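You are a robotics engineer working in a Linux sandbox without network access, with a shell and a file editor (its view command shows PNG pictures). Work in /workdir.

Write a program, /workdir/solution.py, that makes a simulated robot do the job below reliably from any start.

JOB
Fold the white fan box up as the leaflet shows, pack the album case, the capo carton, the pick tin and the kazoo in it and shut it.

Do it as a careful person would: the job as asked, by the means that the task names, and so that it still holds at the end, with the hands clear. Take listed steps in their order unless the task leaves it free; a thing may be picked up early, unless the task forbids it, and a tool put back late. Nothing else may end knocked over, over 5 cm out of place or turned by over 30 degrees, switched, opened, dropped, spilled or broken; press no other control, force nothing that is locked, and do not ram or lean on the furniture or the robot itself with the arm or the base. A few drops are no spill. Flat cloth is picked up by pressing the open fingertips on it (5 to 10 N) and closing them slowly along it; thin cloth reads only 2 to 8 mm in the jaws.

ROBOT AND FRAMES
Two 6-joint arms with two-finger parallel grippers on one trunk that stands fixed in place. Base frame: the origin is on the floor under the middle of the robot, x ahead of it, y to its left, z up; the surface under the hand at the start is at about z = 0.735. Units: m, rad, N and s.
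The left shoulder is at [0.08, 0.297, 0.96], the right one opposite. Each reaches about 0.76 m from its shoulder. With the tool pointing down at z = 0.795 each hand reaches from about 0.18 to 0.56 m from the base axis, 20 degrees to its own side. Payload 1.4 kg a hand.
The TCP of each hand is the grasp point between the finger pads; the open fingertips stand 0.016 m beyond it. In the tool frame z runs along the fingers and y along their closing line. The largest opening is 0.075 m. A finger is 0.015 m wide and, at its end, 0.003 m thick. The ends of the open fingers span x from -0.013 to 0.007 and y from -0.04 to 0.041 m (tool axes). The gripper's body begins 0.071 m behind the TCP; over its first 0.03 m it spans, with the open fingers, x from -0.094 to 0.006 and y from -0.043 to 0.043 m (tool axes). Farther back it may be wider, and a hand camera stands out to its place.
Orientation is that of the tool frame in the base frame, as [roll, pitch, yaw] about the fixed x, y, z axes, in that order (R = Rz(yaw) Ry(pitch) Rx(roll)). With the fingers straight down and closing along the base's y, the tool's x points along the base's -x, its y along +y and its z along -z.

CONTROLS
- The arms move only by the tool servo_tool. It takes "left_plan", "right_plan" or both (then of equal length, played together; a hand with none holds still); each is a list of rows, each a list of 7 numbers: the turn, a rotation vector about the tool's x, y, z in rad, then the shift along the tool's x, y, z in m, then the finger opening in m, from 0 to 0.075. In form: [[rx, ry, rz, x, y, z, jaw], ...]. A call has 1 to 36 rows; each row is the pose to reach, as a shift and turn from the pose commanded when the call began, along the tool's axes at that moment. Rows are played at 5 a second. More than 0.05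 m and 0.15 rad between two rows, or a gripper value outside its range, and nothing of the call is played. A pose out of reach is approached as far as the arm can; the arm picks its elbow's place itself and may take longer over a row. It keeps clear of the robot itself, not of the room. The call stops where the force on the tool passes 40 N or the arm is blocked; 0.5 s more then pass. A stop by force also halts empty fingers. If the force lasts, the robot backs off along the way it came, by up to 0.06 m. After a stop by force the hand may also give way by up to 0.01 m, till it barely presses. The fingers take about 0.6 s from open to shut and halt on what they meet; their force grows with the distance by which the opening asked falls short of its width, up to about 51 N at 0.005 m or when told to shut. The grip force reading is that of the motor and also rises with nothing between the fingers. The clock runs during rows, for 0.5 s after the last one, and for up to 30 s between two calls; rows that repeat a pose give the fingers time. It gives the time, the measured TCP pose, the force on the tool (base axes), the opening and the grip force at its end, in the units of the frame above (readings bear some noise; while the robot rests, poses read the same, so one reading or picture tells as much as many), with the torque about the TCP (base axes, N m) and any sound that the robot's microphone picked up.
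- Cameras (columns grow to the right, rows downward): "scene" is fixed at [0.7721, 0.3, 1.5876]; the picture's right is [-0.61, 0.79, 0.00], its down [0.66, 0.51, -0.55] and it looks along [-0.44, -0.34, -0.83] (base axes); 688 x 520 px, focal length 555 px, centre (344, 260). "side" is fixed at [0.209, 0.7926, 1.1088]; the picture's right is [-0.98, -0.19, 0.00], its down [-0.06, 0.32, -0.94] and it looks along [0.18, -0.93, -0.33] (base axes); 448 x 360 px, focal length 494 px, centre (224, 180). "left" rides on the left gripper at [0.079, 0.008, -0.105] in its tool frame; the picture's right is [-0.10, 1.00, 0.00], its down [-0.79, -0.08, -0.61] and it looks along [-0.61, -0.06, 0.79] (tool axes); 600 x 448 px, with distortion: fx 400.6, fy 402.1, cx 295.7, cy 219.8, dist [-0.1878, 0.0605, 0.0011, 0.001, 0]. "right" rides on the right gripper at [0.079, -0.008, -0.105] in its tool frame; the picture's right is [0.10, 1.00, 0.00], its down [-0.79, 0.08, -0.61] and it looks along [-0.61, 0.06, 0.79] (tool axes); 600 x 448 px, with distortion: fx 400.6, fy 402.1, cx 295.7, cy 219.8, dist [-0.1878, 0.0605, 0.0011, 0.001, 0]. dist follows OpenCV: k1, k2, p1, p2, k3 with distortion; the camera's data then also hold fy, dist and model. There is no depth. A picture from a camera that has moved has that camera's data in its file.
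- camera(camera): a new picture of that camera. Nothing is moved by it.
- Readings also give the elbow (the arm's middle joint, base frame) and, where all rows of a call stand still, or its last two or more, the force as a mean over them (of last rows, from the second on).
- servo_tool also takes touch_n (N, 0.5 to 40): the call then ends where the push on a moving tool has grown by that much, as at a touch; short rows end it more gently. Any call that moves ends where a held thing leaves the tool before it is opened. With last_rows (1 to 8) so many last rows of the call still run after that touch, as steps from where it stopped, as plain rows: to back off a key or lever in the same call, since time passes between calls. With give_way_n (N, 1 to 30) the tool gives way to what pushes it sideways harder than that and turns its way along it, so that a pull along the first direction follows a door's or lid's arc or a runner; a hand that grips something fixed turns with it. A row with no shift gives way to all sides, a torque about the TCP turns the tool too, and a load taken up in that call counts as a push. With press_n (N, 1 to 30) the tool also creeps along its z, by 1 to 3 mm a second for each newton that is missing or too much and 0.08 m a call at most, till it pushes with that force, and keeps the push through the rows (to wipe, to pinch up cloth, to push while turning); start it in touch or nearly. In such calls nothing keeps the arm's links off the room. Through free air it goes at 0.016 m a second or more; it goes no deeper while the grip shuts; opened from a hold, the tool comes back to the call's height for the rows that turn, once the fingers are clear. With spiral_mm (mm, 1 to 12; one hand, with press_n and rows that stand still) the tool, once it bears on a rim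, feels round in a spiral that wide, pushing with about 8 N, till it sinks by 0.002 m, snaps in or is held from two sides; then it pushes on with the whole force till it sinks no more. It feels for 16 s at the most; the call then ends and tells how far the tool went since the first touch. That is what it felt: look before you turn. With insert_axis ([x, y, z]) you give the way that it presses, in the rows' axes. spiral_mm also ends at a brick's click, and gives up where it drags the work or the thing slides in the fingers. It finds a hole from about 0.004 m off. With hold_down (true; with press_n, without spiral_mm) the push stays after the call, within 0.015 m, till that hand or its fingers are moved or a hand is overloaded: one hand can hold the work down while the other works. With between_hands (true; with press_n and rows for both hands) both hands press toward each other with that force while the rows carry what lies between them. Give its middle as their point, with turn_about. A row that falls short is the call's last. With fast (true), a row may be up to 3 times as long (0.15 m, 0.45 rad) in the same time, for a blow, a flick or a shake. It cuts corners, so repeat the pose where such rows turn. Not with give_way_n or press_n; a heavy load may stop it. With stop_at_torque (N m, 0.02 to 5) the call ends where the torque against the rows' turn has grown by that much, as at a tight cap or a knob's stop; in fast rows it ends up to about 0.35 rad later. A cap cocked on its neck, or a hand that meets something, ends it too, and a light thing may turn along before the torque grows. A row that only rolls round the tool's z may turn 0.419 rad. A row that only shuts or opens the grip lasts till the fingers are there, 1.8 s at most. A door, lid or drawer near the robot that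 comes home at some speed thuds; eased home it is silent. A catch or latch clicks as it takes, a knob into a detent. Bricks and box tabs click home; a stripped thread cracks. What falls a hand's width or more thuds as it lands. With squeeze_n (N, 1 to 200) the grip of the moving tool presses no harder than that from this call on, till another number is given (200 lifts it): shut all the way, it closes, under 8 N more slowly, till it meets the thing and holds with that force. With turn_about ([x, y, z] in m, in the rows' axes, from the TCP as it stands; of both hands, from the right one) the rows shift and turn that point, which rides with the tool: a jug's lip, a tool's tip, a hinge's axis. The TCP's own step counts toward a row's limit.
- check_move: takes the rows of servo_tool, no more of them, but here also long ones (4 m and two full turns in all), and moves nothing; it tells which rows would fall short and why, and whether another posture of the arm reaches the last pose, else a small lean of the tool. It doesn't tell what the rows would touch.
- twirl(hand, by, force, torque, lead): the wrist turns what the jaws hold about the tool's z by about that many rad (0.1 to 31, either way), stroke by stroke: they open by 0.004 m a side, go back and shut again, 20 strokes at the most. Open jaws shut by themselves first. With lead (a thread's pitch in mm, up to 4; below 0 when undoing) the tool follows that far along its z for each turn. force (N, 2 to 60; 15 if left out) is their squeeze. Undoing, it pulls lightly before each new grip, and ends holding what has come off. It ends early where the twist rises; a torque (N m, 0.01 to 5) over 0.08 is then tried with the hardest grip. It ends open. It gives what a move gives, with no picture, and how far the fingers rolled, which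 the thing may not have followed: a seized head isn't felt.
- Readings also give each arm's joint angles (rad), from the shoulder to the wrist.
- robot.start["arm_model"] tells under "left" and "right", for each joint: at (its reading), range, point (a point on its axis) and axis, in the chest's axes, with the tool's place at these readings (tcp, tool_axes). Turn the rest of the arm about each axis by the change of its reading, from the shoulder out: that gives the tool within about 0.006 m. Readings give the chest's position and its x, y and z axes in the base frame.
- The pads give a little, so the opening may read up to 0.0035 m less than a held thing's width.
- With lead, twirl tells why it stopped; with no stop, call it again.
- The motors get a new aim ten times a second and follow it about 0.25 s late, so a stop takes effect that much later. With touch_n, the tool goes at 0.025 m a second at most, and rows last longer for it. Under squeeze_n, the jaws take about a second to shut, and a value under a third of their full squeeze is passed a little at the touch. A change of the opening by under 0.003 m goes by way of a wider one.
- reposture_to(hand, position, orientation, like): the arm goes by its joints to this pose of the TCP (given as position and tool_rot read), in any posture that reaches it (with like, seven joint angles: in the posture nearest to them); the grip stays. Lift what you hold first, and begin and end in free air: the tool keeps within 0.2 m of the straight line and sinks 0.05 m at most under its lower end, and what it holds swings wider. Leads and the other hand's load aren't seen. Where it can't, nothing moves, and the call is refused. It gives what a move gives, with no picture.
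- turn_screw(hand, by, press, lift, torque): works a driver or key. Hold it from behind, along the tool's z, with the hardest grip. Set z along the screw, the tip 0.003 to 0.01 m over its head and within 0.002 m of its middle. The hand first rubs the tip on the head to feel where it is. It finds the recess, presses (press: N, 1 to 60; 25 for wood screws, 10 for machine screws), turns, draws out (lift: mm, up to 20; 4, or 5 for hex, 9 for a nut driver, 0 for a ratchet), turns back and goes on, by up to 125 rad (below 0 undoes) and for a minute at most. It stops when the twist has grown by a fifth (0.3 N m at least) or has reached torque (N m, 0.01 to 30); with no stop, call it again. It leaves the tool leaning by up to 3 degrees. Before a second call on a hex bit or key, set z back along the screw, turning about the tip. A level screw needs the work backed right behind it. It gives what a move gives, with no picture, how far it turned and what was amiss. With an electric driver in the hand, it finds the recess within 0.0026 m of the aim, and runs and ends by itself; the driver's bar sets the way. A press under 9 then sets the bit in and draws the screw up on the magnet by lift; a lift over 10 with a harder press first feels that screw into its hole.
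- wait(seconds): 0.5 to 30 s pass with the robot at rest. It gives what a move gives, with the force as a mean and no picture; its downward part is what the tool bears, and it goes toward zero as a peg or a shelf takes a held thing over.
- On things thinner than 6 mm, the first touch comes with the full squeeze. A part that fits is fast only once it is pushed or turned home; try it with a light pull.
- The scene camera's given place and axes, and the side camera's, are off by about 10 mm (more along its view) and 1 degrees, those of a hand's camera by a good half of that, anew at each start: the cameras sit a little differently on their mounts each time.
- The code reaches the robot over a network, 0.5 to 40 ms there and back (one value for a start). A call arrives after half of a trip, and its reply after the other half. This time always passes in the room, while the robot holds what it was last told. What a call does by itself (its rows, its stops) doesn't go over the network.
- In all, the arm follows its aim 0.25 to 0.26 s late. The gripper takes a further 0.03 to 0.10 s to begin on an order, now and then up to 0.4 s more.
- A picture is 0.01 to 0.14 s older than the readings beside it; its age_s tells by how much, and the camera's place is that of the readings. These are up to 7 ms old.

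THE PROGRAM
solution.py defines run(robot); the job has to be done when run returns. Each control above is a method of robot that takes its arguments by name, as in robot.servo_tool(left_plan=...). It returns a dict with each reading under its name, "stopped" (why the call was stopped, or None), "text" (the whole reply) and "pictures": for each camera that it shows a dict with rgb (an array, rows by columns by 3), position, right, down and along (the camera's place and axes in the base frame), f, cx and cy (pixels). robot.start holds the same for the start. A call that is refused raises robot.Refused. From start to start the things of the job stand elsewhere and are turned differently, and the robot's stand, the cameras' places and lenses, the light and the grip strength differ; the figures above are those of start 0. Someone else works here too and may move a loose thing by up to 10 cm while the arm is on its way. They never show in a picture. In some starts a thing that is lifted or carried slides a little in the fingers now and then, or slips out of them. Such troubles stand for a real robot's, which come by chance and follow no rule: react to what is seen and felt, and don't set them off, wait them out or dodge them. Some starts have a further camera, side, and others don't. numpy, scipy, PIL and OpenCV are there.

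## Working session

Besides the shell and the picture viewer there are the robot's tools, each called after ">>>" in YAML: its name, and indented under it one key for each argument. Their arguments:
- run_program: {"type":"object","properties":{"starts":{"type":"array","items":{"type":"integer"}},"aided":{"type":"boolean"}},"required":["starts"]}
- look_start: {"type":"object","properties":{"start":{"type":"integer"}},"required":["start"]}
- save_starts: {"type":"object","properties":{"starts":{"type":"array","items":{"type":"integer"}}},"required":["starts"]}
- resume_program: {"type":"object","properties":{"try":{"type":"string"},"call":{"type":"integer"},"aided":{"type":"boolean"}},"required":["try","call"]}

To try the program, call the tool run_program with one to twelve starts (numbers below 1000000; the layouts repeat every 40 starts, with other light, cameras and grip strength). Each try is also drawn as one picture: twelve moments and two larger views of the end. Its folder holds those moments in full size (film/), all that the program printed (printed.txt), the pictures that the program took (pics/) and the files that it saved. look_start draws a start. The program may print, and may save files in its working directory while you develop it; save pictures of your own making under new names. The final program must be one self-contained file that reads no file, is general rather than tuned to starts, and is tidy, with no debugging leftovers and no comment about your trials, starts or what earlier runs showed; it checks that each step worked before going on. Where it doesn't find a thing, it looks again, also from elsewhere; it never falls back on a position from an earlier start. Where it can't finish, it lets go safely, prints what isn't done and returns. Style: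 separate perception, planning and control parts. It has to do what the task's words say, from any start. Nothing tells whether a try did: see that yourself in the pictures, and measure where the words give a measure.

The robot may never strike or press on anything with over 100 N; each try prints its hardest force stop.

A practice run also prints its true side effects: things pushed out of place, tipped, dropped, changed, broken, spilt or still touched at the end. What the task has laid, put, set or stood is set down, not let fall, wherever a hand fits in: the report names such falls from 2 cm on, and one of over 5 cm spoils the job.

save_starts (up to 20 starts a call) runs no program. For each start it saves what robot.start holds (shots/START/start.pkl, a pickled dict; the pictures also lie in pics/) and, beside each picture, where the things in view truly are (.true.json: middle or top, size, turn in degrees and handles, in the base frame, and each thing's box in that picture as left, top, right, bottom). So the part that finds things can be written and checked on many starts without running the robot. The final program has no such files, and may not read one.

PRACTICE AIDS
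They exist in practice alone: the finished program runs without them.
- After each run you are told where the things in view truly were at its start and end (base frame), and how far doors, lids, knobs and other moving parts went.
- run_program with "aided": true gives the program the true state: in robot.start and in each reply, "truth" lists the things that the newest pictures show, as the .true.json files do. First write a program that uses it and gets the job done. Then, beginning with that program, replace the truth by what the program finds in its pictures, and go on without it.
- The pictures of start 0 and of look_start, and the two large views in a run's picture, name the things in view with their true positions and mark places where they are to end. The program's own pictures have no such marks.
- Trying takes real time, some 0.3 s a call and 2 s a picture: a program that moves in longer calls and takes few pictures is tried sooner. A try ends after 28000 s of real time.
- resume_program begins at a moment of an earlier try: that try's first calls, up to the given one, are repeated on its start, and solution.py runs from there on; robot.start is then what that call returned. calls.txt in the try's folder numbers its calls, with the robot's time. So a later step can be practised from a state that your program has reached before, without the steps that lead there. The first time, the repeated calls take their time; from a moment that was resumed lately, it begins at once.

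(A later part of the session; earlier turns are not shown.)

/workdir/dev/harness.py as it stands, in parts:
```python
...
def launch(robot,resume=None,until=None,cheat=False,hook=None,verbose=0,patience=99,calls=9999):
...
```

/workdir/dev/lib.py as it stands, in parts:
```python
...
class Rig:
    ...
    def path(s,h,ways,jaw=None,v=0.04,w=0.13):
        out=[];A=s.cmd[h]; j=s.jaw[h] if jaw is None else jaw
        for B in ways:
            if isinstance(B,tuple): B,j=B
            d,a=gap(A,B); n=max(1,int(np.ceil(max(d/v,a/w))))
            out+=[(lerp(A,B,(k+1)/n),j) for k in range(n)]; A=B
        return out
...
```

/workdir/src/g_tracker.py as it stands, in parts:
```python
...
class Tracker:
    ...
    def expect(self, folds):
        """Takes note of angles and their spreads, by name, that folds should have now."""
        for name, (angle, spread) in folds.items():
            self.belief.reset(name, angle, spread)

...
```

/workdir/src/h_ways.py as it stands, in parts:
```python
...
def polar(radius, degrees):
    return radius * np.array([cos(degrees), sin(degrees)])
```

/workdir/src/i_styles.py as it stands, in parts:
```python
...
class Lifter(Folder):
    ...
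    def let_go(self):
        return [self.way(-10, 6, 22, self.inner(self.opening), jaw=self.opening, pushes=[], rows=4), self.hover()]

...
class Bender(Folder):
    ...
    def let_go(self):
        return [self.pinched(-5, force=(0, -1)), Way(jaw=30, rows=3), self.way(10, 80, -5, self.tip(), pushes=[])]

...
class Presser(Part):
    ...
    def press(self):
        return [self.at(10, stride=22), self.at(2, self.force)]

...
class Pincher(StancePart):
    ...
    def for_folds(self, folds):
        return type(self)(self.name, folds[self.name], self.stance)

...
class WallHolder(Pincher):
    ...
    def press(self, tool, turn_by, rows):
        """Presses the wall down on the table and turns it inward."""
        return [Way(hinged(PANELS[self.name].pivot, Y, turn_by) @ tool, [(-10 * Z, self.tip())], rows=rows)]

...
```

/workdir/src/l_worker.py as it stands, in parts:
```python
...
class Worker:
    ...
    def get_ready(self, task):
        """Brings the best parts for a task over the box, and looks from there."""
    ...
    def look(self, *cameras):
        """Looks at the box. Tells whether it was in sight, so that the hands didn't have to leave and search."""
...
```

View /workdir/runs/075_start0/film.png

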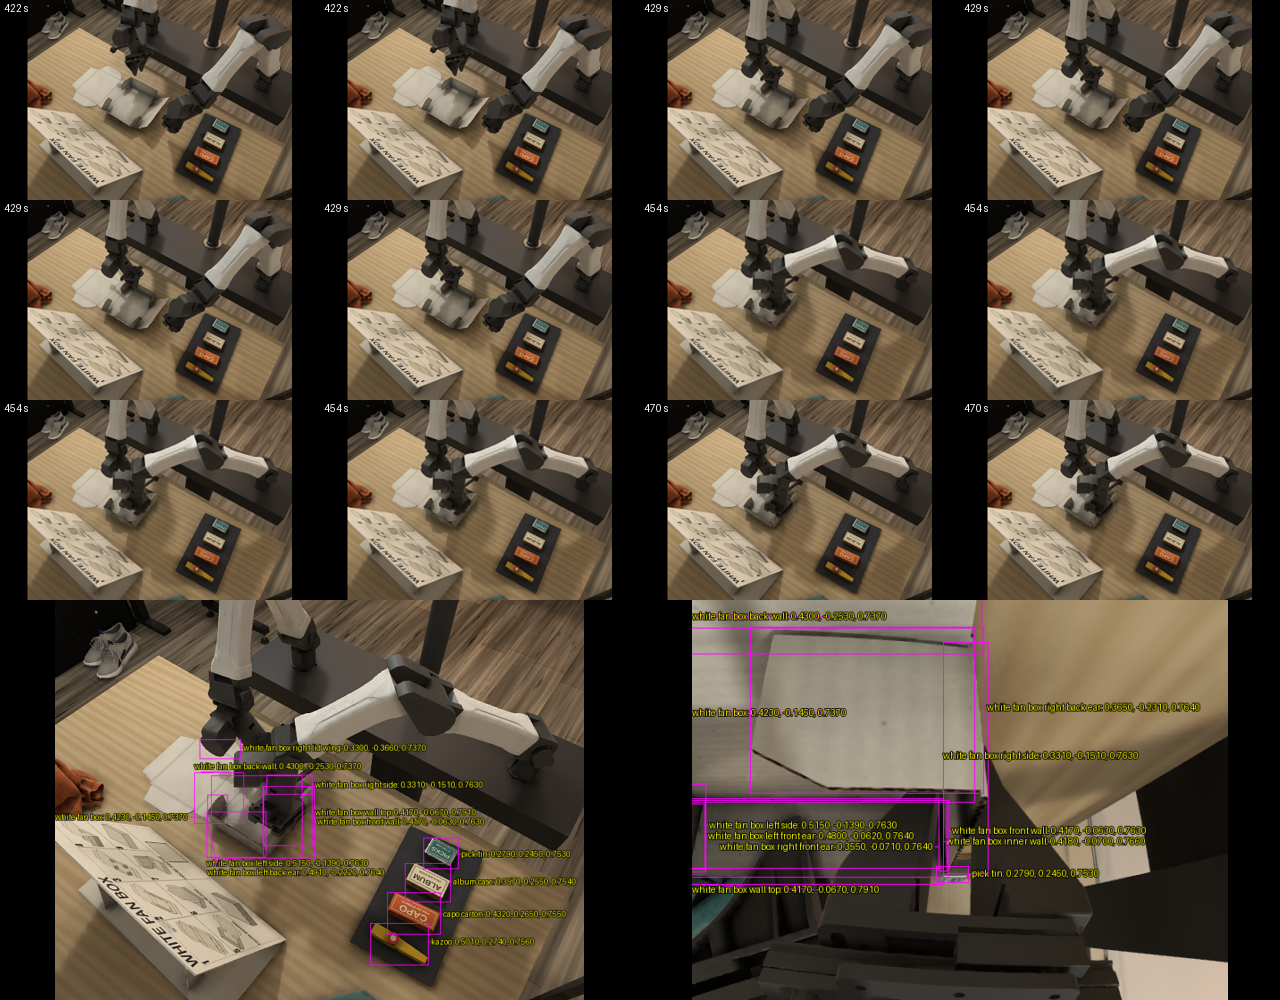

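```bash
cd /workdir; for r in 045 046 047; do echo == $r; cat runs/${r}_start0/printed.txt | cut -c1-220 | tail -25; cat runs/${r}_start0/solution.py | tail -25 | cut -c1-220; done
```

```text
== 045
([89.7, 70.4, 106.6, 90.8, 91.5], 'tab v 72.1 z 3.5', 'w 30.5', 0.1)
0.015 ([89.7, 70.0, 106.9, 90.6, 91.5], 'tab v 72.0 z 3.5', 'w 15.4', 0.7)
0.012 ([89.7, 69.8, 107.0, 90.4, 91.4], 'tab v 72.0 z 3.6', 'w 11.3', 0.0)
0.0115 ([89.7, 69.8, 107.0, 90.4, 91.3], 'tab v 72.0 z 3.6', 'w 11.3', 0.1)
0.011 ([89.7, 69.8, 107.0, 90.3, 91.3], 'tab v 72.0 z 3.6', 'w 11.3', 0.0)
0.0105 ([89.7, 69.8, 106.9, 90.2, 91.1], 'tab v 71.9 z 3.6', 'w 10.3', 0.1)
0.01 ([89.7, 69.8, 106.9, 90.1, 90.9], 'tab v 71.9 z 3.6', 'w 10.3', 0.1)
0.0095 ([89.7, 69.8, 106.8, 90.0, 90.7], 'tab v 71.8 z 3.6', 'w 10.3', 0.1)
0.009 ([89.7, 69.8, 106.8, 89.8, 90.5], 'tab v 71.8 z 3.6', 'w 10.3', 0.2)
0.0085 ([89.7, 69.9, 106.7, 89.7, 90.2], 'tab v 71.8 z 3.6', 'w 8.4', 0.1)
0.008 ([89.7, 69.9, 106.6, 89.6, 90.0], 'tab v 71.7 z 3.6', 'w 8.4', 0.1)
0.0075 ([89.6, 69.8, 106.5, 89.4, 89.8], 'tab v 71.5 z 3.6', 'w 8.4', 0.0)
0.007 ([89.6, 69.8, 106.5, 89.3, 89.6], 'tab v 71.5 z 3.6', 'w 8.4', 0.1)
0.006 ([89.6, 69.9, 106.4, 89.2, 89.5], 'tab v 71.5 z 3.6', 'w 5.7', 0.1)
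0.004 ([89.6, 69.8, 106.4, 89.1, 89.3], 'tab v 71.4 z 3.6', 'w 3.2', 0.0)
0.008 ([89.6, 69.9, 106.3, 89.0, 89.1], 'tab v 71.4 z 3.6', 'w 8.4', 0.1)
0.009 ([89.6, 69.8, 106.3, 88.8, 88.9], 'tab v 71.3 z 3.6', 'w 8.4', 0.2)
0.0095 ([89.6, 69.8, 106.2, 88.7, 88.7], 'tab v 71.2 z 3.6', 'w 8.4', 0.3)
0.01 ([89.6, 69.8, 106.2, 88.6, 88.5], 'tab v 71.2 z 3.6', 'w 8.4', 0.1)
0.0105 ([89.6, 69.9, 106.1, 88.5, 88.4], 'tab v 71.2 z 3.6', 'w 10.3', 0.0)
0.011 ([89.6, 69.9, 106.0, 88.4, 88.3], 'tab v 71.1 z 3.6', 'w 10.3', 0.0)
0.012 ([89.6, 69.8, 106.0, 88.3, 88.3], 'tab v 71.0 z 3.6', 'w 11.6', 0.0)
0.02 ([89.6, 69.8, 106.0, 88.3, 88.3], 'tab v 71.0 z 3.6', 'w 19.4', 0.0)
MARK locked call 168
import sys; sys.path.insert(0,'/workdir/dev')
from prim import *
@guarded
def run(robot,G):
    g=Rig2(robot,'/workdir/runs/044_start0/locked.pkl'); G.append(g); B=g.mem['B']; Rb=B[:3,:3]
    def A():
        a=[g.ang(k) for k in('front wall','wall top','inner wall','left side','right side')]; c=np.radians(np.cumsum(a[:3]))
        return a,'tab v %.1f z %.1f'%(81.5+np.cos(c)@[53,7,53.5],1.5+np.sin(c)@[53,7,53.5]),'w %.1f'%(g.r['left_width']*1000),g.r['left_grip_force']
    c=Chain(g,B,-18,0); z=c.pa(0)
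    c.go([dict(M=c.M(77.5,80,0,z),jaw=.03),c.M(77.5,14,0,z)]); print(A())
    for j in(.015,.012,.0115,.011,.0105,.010,.0095,.009,.0085,.008,.0075,.007,.006,.004):
        c.go([dict(jaw=j,n=4)]); print(j,A())
    for j in(.008,.009,.0095,.010,.0105,.011,.012,.02):
        c.go([dict(jaw=j,n=4)]); print(j,A())
    g.mark('locked')
== 046
89.7 69.8 107.2 91.1 91.6 tab v 72.1 z 3.5 w 30.5 gf 0 fz 1 [-3.2 77.2 11.1]
MARK around call 150
0.015 89.7 69.8 107.2 91.1 91.6 tab v 72.1 z 3.5 w 15.4 gf 0 fz 1
0.011 89.7 74.3 104.7 88.9 88.7 tab v 73.8 z 2.9 w 11.1 gf 0 fz 1
0.01 89.7 74.8 104.3 88.8 88.5 tab v 73.9 z 2.9 w 10.3 gf 1 fz 1
0.009 89.8 76.4 103.9 88.5 88.5 tab v 75.0 z 2.7 w 9.5 gf 2 fz 1
0.0085 89.8 76.7 103.6 88.6 88.6 tab v 75.0 z 2.6 w 8.6 gf 30 fz 1
0.008 89.8 76.7 103.6 88.6 88.6 tab v 75.0 z 2.6 w 8.6 gf 30 fz 2
0.0075 89.8 76.7 103.6 88.6 88.6 tab v 75.0 z 2.6 w 8.6 gf 30 fz 2
0.007 89.8 76.7 103.6 88.6 88.6 tab v 75.0 z 2.6 w 8.6 gf 30 fz 2
0.0065 89.8 76.7 103.6 88.6 88.6 tab v 75.0 z 2.6 w 8.6 gf 30 fz 2
0.006 89.8 76.7 103.6 88.6 88.6 tab v 75.0 z 2.6 w 8.6 gf 30 fz 2
0.005 89.8 76.7 103.7 88.6 88.6 tab v 75.1 z 2.6 w 8.6 gf 36 fz 2
0.004 89.8 76.7 103.7 88.6 88.6 tab v 75.1 z 2.6 w 8.6 gf 36 fz 2
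0.007 89.8 76.7 103.7 88.6 88.6 tab v 75.1 z 2.6 w 8.6 gf 37 fz 2
0.008 89.8 76.7 103.7 88.6 88.6 tab v 75.1 z 2.6 w 8.6 gf 37 fz 2
0.009 89.7 77.6 102.7 88.6 88.6 tab v 74.9 z 2.5 w 9.5 gf 3 fz 1
0.01 89.7 77.6 102.7 88.6 88.6 tab v 74.9 z 2.5 w 9.5 gf 3 fz 2
0.012 89.6 77.4 101.6 88.6 88.6 tab v 73.7 z 2.6 w 12.4 gf 0 fz 1
0.02 89.6 77.4 101.6 88.6 88.6 tab v 73.7 z 2.6 w 20.5 gf 0 fz 0
MARK locked call 168
import sys; sys.path.insert(0,'/workdir/dev')
from prim import *
@guarded
def run(robot,G):
    g=Rig2(robot,'/workdir/runs/044_start0/locked.pkl'); G.append(g); B=g.mem['B']; Rb=B[:3,:3]
    def A():
        a=[g.ang(k) for k in('front wall','wall top','inner wall','left side','right side')]; c=np.radians(np.cumsum(a[:3]))
        return ' '.join(map(str,a))+' tab v %.1f z %.1f'%(81.5+np.cos(c)@[53,7,53.5],1.5+np.sin(c)@[53,7,53.5])+' w %.1f gf %.0f fz %.0f'%(g.r['left_width']*1000,g.r['left_grip_force'],g.f('left')[2])
    c=Chain(g,B,-18,0); z=c.pa(0)
    settle(g,'left',c.M(77.5,80,0,z),jaw=.03); c.go([dict(M=c.M(77.5,14,0,z),v=.015)]); print(A(),g.tip('left',B,z))
    g.mark('around')
    for j in(.015,.011,.010,.009,.0085,.008,.0075,.007,.0065,.006,.005,.004):
        c.go([dict(jaw=j,n=4)]); print(j,A())
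    for j in(.007,.008,.009,.010,.012,.02):
        c.go([dict(jaw=j,n=4)]); print(j,A())
    g.mark('locked')
== 047
  * heard: click, click
press 8 89.6 80.7 98.4 88.7 88.7 tab v 73.8 z 2.2 w 3.0 gf 0 fz 13 [-5.8 77.4 59.8]
press 16 89.6 80.7 98.4 88.7 88.7 tab v 73.8 z 2.2 w 2.7 gf 0 fz 22 [-4.9 78.5 58.8]
press 24 89.5 82.7 96.4 88.8 88.8 tab v 73.7 z 2.0 w 2.7 gf 0 fz 27 [-6.1 78.  55.4]
89.5 83.0 96.2 88.8 88.8 tab v 73.8 z 1.9 w 2.7 gf 0 fz 0
MARK pressed call 177
0.0022 89.5 82.9 96.2 88.8 91.3 tab v 73.7 z 1.9 w 2.7 gf 0 fz -1
89.5 82.9 96.2 88.8 91.5 tab v 73.7 z 1.9 w 2.7 gf 0 fz -1
89.5 82.9 96.2 88.9 91.5 tab v 73.7 z 1.9 w 2.7 gf 0 fz -2
2 [96.9 50.5 42.1] 89.5 82.9 96.2 88.9 91.5 tab v 73.7 z 1.9 w 2.7 gf 0 fz -1
4 [94.  50.9 42.3] 89.5 82.9 96.2 91.1 91.5 tab v 73.7 z 1.9 w 2.7 gf 0 fz -0
7 [92.7 50.1 42.7] 89.5 82.9 96.2 91.5 91.5 tab v 73.7 z 1.9 w 2.7 gf 0 fz 1
89.5 82.9 96.2 91.4 91.5 tab v 73.7 z 1.9 w 2.7 gf 0 fz -0
89.5 82.9 96.2 91.4 91.4 tab v 73.7 z 1.9 w 2.7 gf 0 fz -0 box 415,-135 y-4 t0 | FW=90 IW=96 LBE=84 LFE=90 LS=91 RBE=82 RFE=90 RS=91 WT=83
MARK locked call 195
import sys; sys.path.insert(0,'/workdir/dev')
from prim import *
@guarded
def run(robot,G):
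    g=Rig2(robot,'/workdir/runs/046_start0/locked.pkl'); G.append(g); B=g.box(); Rb=B[:3,:3]
    def A():
        a=[g.ang(k) for k in('front wall','wall top','inner wall','left side','right side')]; c=np.radians(np.cumsum(a[:3]))
        return ' '.join(map(str,a))+' tab v %.1f z %.1f'%(81.5+np.cos(c)@[53,7,53.5],1.5+np.sin(c)@[53,7,53.5])+' w %.1f gf %.0f fz %.0f'%(g.r['left_width']*1000,g.r['left_grip_force'],g.f('left')[2])
    c=Chain(g,B,-18,0); z=c.pa(0)
    c.go([dict(jaw=.03,n=2),c.M(77.5,85,0,z)])
    settle(g,'left',c.M(76,70,0,z),jaw=.002)
    for f in(8,16,24):
        c.go([dict(M=c.M(76,56,0,z),F=[0,0,-f],at=z,n=5)]); print('press',f,A(),g.tip('left',B,z))
    c.go([dict(F=[0,0,0],n=5),c.M(76,90,0,z)]); print(A()); g.mark('pressed')
    g.move(right=[dict(M=wallgrip(B,-1,-40,16,90,33),jaw=0,n=6)],squeeze_n=200); print(g.r['right_width'],A())
    g.move(right=[dict(M=wallgrip(B,-1,-40,16,93,33),F=[0,0,-6],n=3)]); print(A())
    c=Chain(g,B,-20,0); R=c.R(25); p=fp(0,.007); L=lambda u,z:at(B,[u,50,z],R,p)
    settle(g,'left',L(110,85)); g.move(left=[L(110,42),dict(M=L(97,42),n=3)]); print(A())
    for f in(2,4,7):
        g.move(left=[dict(F=Rb@[-f,0,0],n=4)]); g.wait(1); print(f,g.tip('left',B,p),A())
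    g.move(left=[dict(M=L(108,42),F=[0,0,0]),L(108,95)]); g.wait(2); print(A())
    g.move(right=[dict(F=[0,0,0],n=2),dict(jaw=.035,n=3)]); g.wait(2)
    g.cam('scene'); print(A(),g.angles()); g.mem['B']=g.box(); g.mark('locked')
```

```bash
cd /workdir; cat > dev/x_v.py <<'EOF'
import numpy as np
def make(prebend,top=26):
  def variant(go,r,Way,polar,job):
    roll=r.roll()
    f=r.inner_finger; m=lambda z,F,t=0,**k: r.way(78,z,t,r.tip(),(0,-F),**k)
    B=lambda z,t,w,F,**k: r.way(84,z,t,r.tip(w/2),F,jaw=w,gliding=True,**k)
    def P(a,b,c,rad): return np.array([81.5+3,1.5])+polar(53,a)+polar(7,a+b)+polar(rad,a+b+c)+polar(1.5,a+b+c-90)
    go('r60',roll[:4]+[Way(rows=2)])
    if prebend:
        go('h',[f(*P(88,62,12,28),-22,56,(0,-8),4),Way(rows=1)]+[f(*P(a,b,10,28),-22,60,(0,-7.5),5) for a,b in((75,72),(62,82),(50,92))]+[Way(rows=12)])
        go('raise',[f(*P(48,80,8,30),-25,66,(-2,-4),4),f(*P(58,62,8,32),-28,66,(-2.5,-2),4),Way(rows=1)]+[f(*P(a,58,8,34),-30,66,polar(3.2,a+66+90),3) for a in(70,80,90)]+[Way(rows=1)])
    go('B',[B(44,-30,48,(-4,-3),rows=5),Way(rows=2)])
    go('p',[B(42,-15,45,(-4,-9),rows=4),Way(rows=1),B(38,0,44,(-4,-10),rows=4),Way(rows=1)])
    go('d',[B(16,0,44,(-3,-7),rows=6),Way(rows=1)])
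    go('c26',[B(top,0,24,(-2,-2),rows=6),Way(rows=1)])
    job.do((job.holder,[Way(pushes=[],rows=2),Way(jaw=14,rows=3)])); go('free',[Way(rows=1)])
    go('c13',[m(top,2,jaw=13,rows=5,gliding=True),Way(rows=2)],squeeze=16)
    go('slide',[m(14,8,jaw=10,rows=6,gliding=True),Way(rows=2)])
    go('slide',[m(4,10,jaw=8,rows=6,gliding=True),Way(rows=2)])
    go('o',[Way(jaw=13,rows=6,gliding=True),Way(rows=1)])
    go('open',[Way(jaw=30,pushes=[],rows=4),m(90,0)],squeeze=200)
    job.do((job.holder,job.holder.for_folds({'near wall':89}).let_go()))
    job.tracker.expect({"front wall": (91, 2), "wall top": (76, 5), "inner wall": (102, 5), "far wall": (87, 4), "near wall": (88, 2),"far front ear": (88, 2), "near front ear": (88, 2)})
    job.look('left','right')
    p,=job.get_ready(job.planner.stages['inner wall'][1])
    job.do((p,p.press(23))); go('pressed',[Way(rows=1)]) if p.hand=='left' else None
    job.do((p,p.let_go())); job.look('left','right'); go('end',[Way(rows=1)])
  return variant
EOF
cat > solution.py <<'EOF'
import sys; sys.path.insert(0,'/workdir/dev')
import harness,x_roll,x_v
def run(robot): harness.launch(robot,resume='/workdir/runs/063_start0/inner_wall.pkl',hook=x_roll.make(x_v.make(1)))
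EOF
```

```text
(no output)
```

>>> resume_program:
  try: "063_start0"
  call: 152
  aided: true

```text
start 0: the program ran to its end; ended at 565 s after 76 calls; force stops 0; side effects: none; picture: runs/076_start0/film.png
truly, at the start (base frame, m): white fan box middle [0.335, -0.064, 0.736], turned -172.0 degrees; album case middle [0.357, 0.255, 0.754], turned -84.0 degrees; white fan box inside top [0.335, -0.066, 0.738], turned -172.0 degrees; capo carton middle [0.432, 0.265, 0.755], turned -81.0 degrees; pick tin middle [0.279, 0.245, 0.753], turned -87.0 degrees; kazoo middle [0.501, 0.274, 0.756], turned -86.0 degrees; white fan box right side middle [0.218, -0.081, 0.736], turned to 0.0 degrees (shut 90.0, open 0.0); white fan box front wall middle [0.32, 0.043, 0.736], turned to -0.0 degrees (shut 90.0, open 0.0); white fan box right front ear middle [0.203, 0.026, 0.736], turned to -0.0 degrees (shut 90.0, open 0.0); white fan box wall top middle [0.316, 0.073, 0.736], turned to -0.0 degrees (shut 90.0, open 0.0); white fan box inner wall middle [0.312, 0.102, 0.736], turned to 0.0 degrees (shut 90.0, open 0.0); white fan box right back ear middle [0.233, -0.187, 0.736], turned to 0.0 degrees (shut 90.0, open 0.0); white fan box back wall middle [0.35, -0.171, 0.736], turned to -0.0 degrees (shut 90.0, open 0.0); white fan box left side middle [0.452, -0.048, 0.736], turned to 0.0 degrees (shut 90.0, open 0.0); white fan box left front ear middle [0.437, 0.059, 0.736], turned to -0.0 degrees (shut 90.0, open 0.0); goods board middle [0.39, 0.259, 0.739], turned -82.0 degrees
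truly, at the end (base frame, m): white fan box middle [0.407, -0.113, 0.737], turned -169.0 degrees; album case middle [0.357, 0.255, 0.754], turned -84.0 degrees; white fan box inside top [0.408, -0.115, 0.738], turned -169.0 degrees; capo carton middle [0.432, 0.265, 0.755], turned -81.0 degrees; pick tin middle [0.279, 0.245, 0.753], turned -87.0 degrees; kazoo middle [0.501, 0.274, 0.756], turned -86.0 degrees; white fan box inner wall middle [0.382, 0.024, 0.78], turned to 23.3 degrees (shut 90.0, open 0.0); white fan box left front ear middle [0.46, -0.017, 0.769], turned to 77.8 degrees (shut 90.0, open 0.0); white fan box right front ear middle [0.324, -0.043, 0.769], turned to 78.6 degrees (shut 90.0, open 0.0); white fan box front wall middle [0.388, -0.007, 0.742], turned to 12.5 degrees (shut 90.0, open 0.0); white fan box wall top middle [0.383, 0.02, 0.751], turned to 47.7 degrees (shut 90.0, open 0.0); white fan box left side middle [0.503, -0.095, 0.763], turned to 77.4 degrees (shut 90.0, open 0.0); white fan box right side middle [0.311, -0.131, 0.763], turned to 76.8 degrees (shut 90.0, open 0.0); white fan box left back ear middle [0.49, -0.181, 0.769], turned to 83.1 degrees (shut 90.0, open 0.0); white fan box right back ear middle [0.354, -0.21, 0.769], turned to 74.2 degrees (shut 90.0, open 0.0); white fan box back wall middle [0.427, -0.219, 0.737], turned to -0.2 degrees (shut 90.0, open 0.0)
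truly, parts that move: white fan box right side turns from 90 (shut) to 0 (open) degrees: 0 at the start, 0 to 92 on the way, 76.8 at the end; white fan box front wall turns from 90 (shut) to 0 (open) degrees: -0 at the start, -0 to 90.6 on the way, 12.5 at the end; white fan box right front ear turns from 90 (shut) to 0 (open) degrees: -0 at the start, -0 to 113.9 on the way, 78.6 at the end; white fan box wall top turns from 90 (shut) to 0 (open) degrees: -0 at the start, -0 to 98.8 on the way, 47.7 at the end; white fan box inner wall turns from 90 (shut) to 0 (open) degrees: 0 at the start, 0 to 50.8 on the way, 23.3 at the end; white fan box right back ear turns from 90 (shut) to 0 (open) degrees: 0 at the start, 0 to 82.9 on the way, 74.2 at the end; white fan box back wall turns from 90 (shut) to 0 (open) degrees: -0 at the start, -0.9 to 9.2 on the way, -0.2 at the end; white fan box left side turns from 90 (shut) to 0 (open) degrees: 0 at the start, 0 to 90.6 on the way, 77.4 at the end
EXC Unfinished("the step with the inner wall didn't succeed") ['step:75', 'insist:232']
```

```bash
cd /workdir; cat $(ls -d runs/* | tail -1)/trace.txt; sed -i 's/make(1)/make(0)/' solution.py
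```

```text
inner wall @152 t422
 [155] l+r box [ 417 -142    5] e[-2.3  3.1  0.9] FW=46/45 FS=69/69 ffe=78/78 fbe=83/84 NS=75/77 nfe=84/81 nbe=82/83
   Roller-l(f-1 l18) WallHolder-r(f-1 l33)
 [158] l box [ 420 -141    5] e[-1.9  2.3  1.3] NS=90/92 nfe=84/88
up A [13. 79. 82.] w55.6 g0 F [-1.  3.  0.] FW=87.9 WT=7.8 IW=3.6 FS=68.6 ffe=88.7 NS=92.0 nfe=89.5
r60 A [11. 50. 67.] w55.6 g0 F [0. 5. 5.] FW=90.5 WT=51.8 IW=12.3 FS=72.8 ffe=109.4 NS=92.0 nfe=89.9
h A [  9. 108.  51.] w59.7 g0 F [-0.  2.  4.] FW=56.5 WT=31.9 IW=1.3 FS=72.8 ffe=78.0 NS=92.0 nfe=90.0
raise A [ 3. 60. 64.] w65.3 g0 F [-2.  6.  4.] FW=90.5 WT=53.4 IW=6.5 FS=75.2 ffe=105.8 NS=92.0 nfe=90.0
B A [ 3. 54. 63.] w48.3 g0 F [-2.  7.  3.] FW=90.5 WT=57.7 IW=7.7 FS=77.3 ffe=107.0 NS=92.0 nfe=90.1
p A [ 3. 48. 51.] w43.2 g0 F [-4.  9. 14.] FW=90.2 WT=69.2 IW=25.8 FS=87.1 ffe=111.1 NS=92.0 nfe=90.1
d A [ 2. 49. 48.] w43.2 g0 F [-3.  7. 18.] FW=90.2 WT=69.8 IW=28.4 FS=88.4 ffe=111.1 NS=92.0 nfe=90.1
c26 A [ 6. 52. 50.] w24.6 g3 F [-0.  1.  8.] FW=90.0 WT=70.0 IW=28.6 FS=88.3 ffe=109.4 NS=92.0 nfe=90.1
free A [10. 51. 50.] w24.6 g3 F [-1.  0.  8.] FW=89.8 WT=70.2 IW=28.6 FS=88.3 ffe=109.1 NS=91.9 nfe=89.6
c13 A [15. 54. 52.] w18.6 g0 F [-3.  2.  7.] FW=87.5 WT=72.9 IW=22.2 FS=86.1 ffe=94.4 NS=87.4 nfe=89.4
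slide A [16. 55. 50.] w11.6 g7 F [-2.  1. 20.] FW=90.6 WT=75.5 IW=19.1 FS=87.1 ffe=96.4 NS=87.9 nfe=93.7
slide A [16. 56. 49.] w10.8 g12 F [-4.  3. 25.] FW=90.6 WT=76.9 IW=20.5 FS=87.4 ffe=96.2 NS=88.0 nfe=93.8
o A [16. 55. 43.] w13.8 g10 F [-3.  2. 24.] FW=90.5 WT=98.8 IW=28.9 FS=90.6 ffe=92.1 NS=90.6 nfe=92.2
open A [10. 60. 82.] w30.5 g2 F [ 0. -1. -2.] FW=88.4 WT=95.1 IW=50.8 FS=89.8 ffe=89.5 NS=89.7 nfe=89.5
 [177] l+r LOST box [ 419 -140    5] e[ -6.7 -18.3   0.2] T=0/14 FW=91/88 WT=76/95 IW=102/49 BW=0/-10 FS=87/90 ffe=88/90 nfe=88/90 nbe=82/74 nw=0/5
 [180] sc+l+r LOST box [ 419 -140    5] e[ -6.7 -18.3   0.2] 
 [185] sc box [ 424 -126    6] e[-2.2  1.1  0.6] FW=90/52 WT=76/54 IW=102/26 FS=79/78 NS=76/77 nfe=88/81 nbe=73/74
 [187] l box [ 424 -126    6] e[-2.1  0.9  0.6] ffe=87/78
   TopPresser-l(f-1 l18)
pressed A [-425.  134.   51.] w1.9 g0 F [-1. -0. 23.] FW=30.7 WT=85.4 IW=40.4 FS=88.2 ffe=94.5 NS=87.0 nfe=97.0
  [190] ['lock_front:149'] left hand out of reach, approached as far as the arm can: row 35 (row 35: the arm would meet the robot's body; short by 0.007 m and 0.017 rad)
  interrupted: a pose was out of reach
 [193] sc+l+r LOST box [ 293 -483  -89] e[-132.3 -353.5  -93.5] FW=89/31 WT=76/85 IW=102/40 FS=79/88 ffe=87/94
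 [196] sc+l+r LOST box [ 293 -483  -89] e[-132.3 -353.5  -93.5] 
 [199] sc box [ 423 -127    6] e[-1.8  1.7  0.8] FW=102/31 FS=75/88
 [201] l LOST box [ 423 -127    6] e[-1.8  1.7  0.8] FW=102/52 WT=74/54 IW=102/26 ffe=88/78
   TopPresser-l(f-1 l26)
 [206] l box [ 422 -128    7] e[-2.9 -1.   1.6] FW=92/46 WT=82/54 IW=96/26 ffe=86/78
 [209] l LOST box [ 422 -128    7] e[  8.1 -10.   -1.4] FW=92/16 WT=82/48 IW=96/23
 [211] sc+l box [ 412 -117    9] e[-2.2  1.4  0.9] ffe=78/78 nfe=81/81
 [216] l box [ 411 -116    9] e[-0.3  2.3  0. ] FS=79/77
 [219] l box [ 409 -115   10] e[-0.7  1.6  0.1] FW=92/14
   TopPresser-l(f-1 l10)
EXC Unfinished("the step with the inner wall didn't succeed") ['step:75', 'insist:232']
end @ 228
```

>>> resume_program:
  try: "063_start0"
  call: 152
  aided: true

```text
start 0: the program ran to its end; ended at 604 s after 109 calls; force stops 1, the hardest at 40 N; side effects: none; picture: runs/077_start0/film.png
truly, at the start (base frame, m): white fan box middle [0.335, -0.064, 0.736], turned -172.0 degrees; album case middle [0.357, 0.255, 0.754], turned -84.0 degrees; white fan box inside top [0.335, -0.066, 0.738], turned -172.0 degrees; capo carton middle [0.432, 0.265, 0.755], turned -81.0 degrees; pick tin middle [0.279, 0.245, 0.753], turned -87.0 degrees; kazoo middle [0.501, 0.274, 0.756], turned -86.0 degrees; white fan box right side middle [0.218, -0.081, 0.736], turned to 0.0 degrees (shut 90.0, open 0.0); white fan box front wall middle [0.32, 0.043, 0.736], turned to -0.0 degrees (shut 90.0, open 0.0); white fan box right front ear middle [0.203, 0.026, 0.736], turned to -0.0 degrees (shut 90.0, open 0.0); white fan box wall top middle [0.316, 0.073, 0.736], turned to -0.0 degrees (shut 90.0, open 0.0); white fan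 box inner wall middle [0.312, 0.102, 0.736], turned to 0.0 degrees (shut 90.0, open 0.0); white fan box right back ear middle [0.233, -0.187, 0.736], turned to 0.0 degrees (shut 90.0, open 0.0); white fan box back wall middle [0.35, -0.171, 0.736], turned to -0.0 degrees (shut 90.0, open 0.0); white fan box left side middle [0.452, -0.048, 0.736], turned to 0.0 degrees (shut 90.0, open 0.0); white fan box left front ear middle [0.437, 0.059, 0.736], turned to -0.0 degrees (shut 90.0, open 0.0); goods board middle [0.39, 0.259, 0.739], turned -82.0 degrees
truly, at the end (base frame, m): white fan box middle [0.405, -0.192, 0.736], turned -166.0 degrees; album case middle [0.357, 0.255, 0.754], turned -84.0 degrees; white fan box inside top [0.405, -0.194, 0.738], turned -166.0 degrees; capo carton middle [0.432, 0.265, 0.755], turned -81.0 degrees; pick tin middle [0.279, 0.245, 0.753], turned -87.0 degrees; kazoo middle [0.501, 0.274, 0.756], turned -86.0 degrees; white fan box inner wall middle [0.383, -0.104, 0.796], turned to 65.6 degrees (shut 90.0, open 0.0); white fan box wall top middle [0.377, -0.081, 0.782], turned to 37.0 degrees (shut 90.0, open 0.0); white fan box front wall middle [0.381, -0.097, 0.758], turned to 52.0 degrees (shut 90.0, open 0.0); white fan box left front ear middle [0.451, -0.094, 0.769], turned to 78.3 degrees (shut 90.0, open 0.0); white fan box right front ear middle [0.318, -0.129, 0.769], turned to 83.2 degrees (shut 90.0, open 0.0); white fan box left side middle [0.499, -0.168, 0.763], turned to 77.7 degrees (shut 90.0, open 0.0); white fan box right side middle [0.31, -0.216, 0.762], turned to 76.9 degrees (shut 90.0, open 0.0); white fan box left back ear middle [0.491, -0.255, 0.769], turned to 83.0 degrees (shut 90.0, open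 0.0); white fan box right back ear middle [0.357, -0.296, 0.768], turned to 67.2 degrees (shut 90.0, open 0.0); white fan box back wall middle [0.431, -0.297, 0.736], turned to 0.0 degrees (shut 90.0, open 0.0)
truly, parts that move: white fan box right side turns from 90 (shut) to 0 (open) degrees: 0 at the start, 0 to 92.1 on the way, 76.9 at the end; white fan box front wall turns from 90 (shut) to 0 (open) degrees: -0 at the start, -0 to 90.5 on the way, 52 at the end; white fan box right front ear turns from 90 (shut) to 0 (open) degrees: -0 at the start, -0 to 142.9 on the way, 83.2 at the end; white fan box wall top turns from 90 (shut) to 0 (open) degrees: -0 at the start, -0 to 66.9 on the way, 37 at the end; white fan box inner wall turns from 90 (shut) to 0 (open) degrees: 0 at the start, 0 to 115.5 on the way, 65.6 at the end; white fan box right back ear turns from 90 (shut) to 0 (open) degrees: 0 at the start, 0 to 82.9 on the way, 67.2 at the end; white fan box back wall turns from 90 (shut) to 0 (open) degrees: -0 at the start, -0.1 to 6.3 on the way, 0 at the end; white fan box left side turns from 90 (shut) to 0 (open) degrees: 0 at the start, 0 to 92 on the way, 77.7 at the end
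EXC Unfinished("the step with the inner wall didn't succeed") ['step:75', 'insist:232']
```

```bash
cd /workdir; cat $(ls -d runs/* | tail -1)/trace.txt
```

```text
inner wall @152 t422
 [155] l+r box [ 417 -142    5] e[-2.3  3.1  0.9] FW=46/45 FS=69/69 ffe=78/78 fbe=83/84 NS=75/77 nfe=84/81 nbe=82/83
   Roller-l(f-1 l18) WallHolder-r(f-1 l33)
 [158] l box [ 420 -141    5] e[-2.1  3.   1.3] NS=90/92 nfe=84/88
up A [12. 79. 84.] w55.6 g0 F [-0.  3.  0.] FW=87.9 WT=7.9 IW=3.6 FS=68.5 ffe=88.7 NS=92.0 nfe=89.5
r60 A [10. 49. 68.] w55.6 g0 F [-0.  5.  5.] FW=90.5 WT=53.3 IW=12.4 FS=73.3 ffe=110.2 NS=92.0 nfe=89.9
B A [10. 44. 66.] w48.1 g0 F [0. 4. 3.] FW=90.5 WT=59.7 IW=10.2 FS=76.9 ffe=110.7 NS=92.0 nfe=90.0
p A [ 9. 37. 48.] w44.0 g0 F [-2.  8. 12.] FW=90.5 WT=66.9 IW=30.3 FS=88.0 ffe=114.5 NS=92.0 nfe=90.1
d A [ 9. 37. 11.] w41.6 g4 F [1. 1. 4.] FW=90.4 WT=66.4 IW=73.8 FS=87.1 ffe=92.9 NS=91.7 nfe=89.9
c26 A [11. 56. 14.] w24.3 g2 F [ 4. -5.  0.] FW=89.9 WT=64.4 IW=95.0 FS=87.6 ffe=90.9 NS=91.7 nfe=89.6
free A [12. 51. 22.] w25.1 g8 F [ 3. -4. -1.] FW=88.6 WT=58.2 IW=97.1 FS=87.0 ffe=89.5 NS=87.0 nfe=89.5
c13 A [11. 68. 21.] w13.5 g9 F [-0.  1. -0.] FW=89.6 WT=60.5 IW=110.8 FS=87.4 ffe=89.7 NS=87.4 nfe=89.7
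  [169] ['lock_front:149'] stopped in row 8 (left hand): the force on the tool passed its limit at 40 N (the readings are from after the stop); the commanded pose is now the mea
  interrupted: stopped in row 8 (left hand): the force on the tool passed i
 [174] sc+l+r LOST box [ 419 -142    5] e[  8.9 -28.9  -3.9] T=0/13 FW=46/88 WT=2/49 IW=2/100 BW=0/-9 FS=69/87 ffe=80/89 nbe=82/68
 [177] sc+l+r LOST box [ 419 -142    5] e[  8.9 -28.9  -3.9] 
 [182] sc LOST box [ 406 -128    8] e[-2.5 -0.9  1.1] FW=46/52 WT=2/37 IW=2/66 FS=69/78 NS=90/77
 [182] sc box [ 407 -126    8] e[-1.2  1.4  0.6] ffe=82/89 NS=75/77 nbe=68/68
 [186] l+r LOST box [ 407 -126    8] e[-1.2  1.4  0.6] 
 [189] sc+l+r box [ 406 -126    8] e[-2.   1.3  0.8] ffe=83/78
   Roller-l(f-1 l18) WallHolder-r(f-1 l40)
 [192] l box [ 404 -126    8] e[-5.8  1.1  1.3] FS=76/78 NS=90/92 nfe=81/89
up A [-11.  75.  84.] w56.2 g0 F [-1.  0.  1.] FW=50.8 WT=36.7 IW=65.6 FS=77.6 ffe=78.0 NS=92.1 nfe=88.6
r60 A [-18.  43.  79.] w56.2 g0 F [-1.  4. 10.] FW=51.2 WT=38.5 IW=67.9 FS=77.5 ffe=80.3 NS=92.1 nfe=88.6
B A [-16.  26.  84.] w47.5 g0 F [-2.  2.  5.] FW=76.1 WT=39.6 IW=66.5 FS=83.2 ffe=113.7 NS=92.1 nfe=89.1
p A [-16.   8.  56.] w44.8 g0 F [-2.  2. 14.] FW=87.1 WT=40.0 IW=66.2 FS=92.0 ffe=131.2 NS=92.0 nfe=89.5
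d A [-17.   8.  54.] w44.8 g0 F [-3.  1. 19.] FW=87.4 WT=40.0 IW=66.1 FS=92.0 ffe=130.9 NS=92.0 nfe=89.5
c26 A [-15.  28.  53.] w23.5 g0 F [-2. -3.  8.] FW=88.2 WT=40.2 IW=65.3 FS=92.0 ffe=130.8 NS=92.0 nfe=89.6
free A [-13.  29.  53.] w23.5 g0 F [-1. -3.  7.] FW=87.5 WT=40.3 IW=65.8 FS=91.8 ffe=129.4 NS=85.2 nfe=89.3
c13 A [-12.  41.  52.] w13.2 g0 F [-2. -4.  8.] FW=84.2 WT=40.6 IW=67.6 FS=90.6 ffe=123.8 NS=84.8 nfe=88.8
slide A [-12.  43.  49.] w8.9 g0 F [-4. -1. 21.] FW=85.3 WT=41.1 IW=67.7 FS=92.0 ffe=125.1 NS=84.1 nfe=88.9
slide A [-13.  44.  47.] w8.9 g0 F [-4.  1. 24.] FW=85.7 WT=41.2 IW=67.7 FS=92.0 ffe=124.6 NS=84.1 nfe=88.9
o A [-13.  39.  48.] w13.2 g0 F [-4. -0. 25.] FW=86.1 WT=41.2 IW=67.7 FS=92.0 ffe=124.0 NS=84.1 nfe=89.0
open A [-18.  63.  86.] w30.0 g0 F [-0.  0. -0.] FW=52.0 WT=37.0 IW=65.6 FS=77.7 ffe=78.1 NS=83.4 nfe=82.3
 [209] l+r LOST box [ 404 -126    8] e[ -6.1 -17.4  -1.4] FW=91/52 WT=76/37 IW=102/66 FS=87/78 ffe=88/78 NS=88/74 nfe=88/81
 [212] sc+l+r box [ 408 -108   10] e[-1.9  0.8  0.9] FS=80/78
 [215] l LOST box [ 408 -108   10] e[-1.9  0.8  0.9] 
   TopPresser-l(f-1 l18)
pressed A [-408.  123.   50.] w1.6 g0 F [ 3. -2. 20.] FW=87.8 WT=36.8 IW=67.0 FS=89.9 ffe=131.8 NS=92.1 nfe=142.7
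  [221] ['lock_front:149'] left hand out of reach, approached as far as the arm can: row 1 (row 1: the arm would meet the robot's body; short by 0.019 m and 0.035 rad)
  interrupted: a pose was out of reach
 [224] sc+l+r LOST box [ 286 -483  -88] e[-122.5 -295.6 -101.1] FS=80/90 ffe=86/132 NS=87/77 nfe=88/83
 [227] sc+l+r LOST box [ 286 -483  -88] e[-122.5 -295.6 -101.1] 
 [230] sc box [ 406 -186   14] e[-1.5  0.8  0.9] FW=85/88 NS=77/77
 [232] l box [ 406 -186   14] e[-1.9  0.8  1. ] FW=85/52 ffe=85/78
  [233] ['lock_front:154'] stopped in row 19 (left hand): the arm was blocked (hand on something outside); the commanded pose is now the measured one
  interrupted: stopped in row 19 (left hand): the arm was blocked (hand on 
 [237] sc+l+r box [ 405 -189   14] e[-1.8  1.   1.4] FW=91/52 WT=83/37 IW=97/66 ffe=88/78
 [239] l LOST box [ 405 -189   14] e[-1.8  1.   1.4] 
   TopPresser-l(f-1 l10)
  [248] ['lock_front:154'] stopped in row 18 (left hand): the arm was blocked (hand on something outside); the commanded pose is now the measured one
  interrupted: stopped in row 18 (left hand): the arm was blocked (hand on 
 [252] sc+l+r box [ 404 -191   15] e[-1.3  1.3  0.9] 
 [254] l LOST box [ 404 -191   15] e[-1.3  1.3  0.9] 
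EXC Unfinished("the step with the inner wall didn't succeed") ['step:75', 'insist:232']
end @ 261
```

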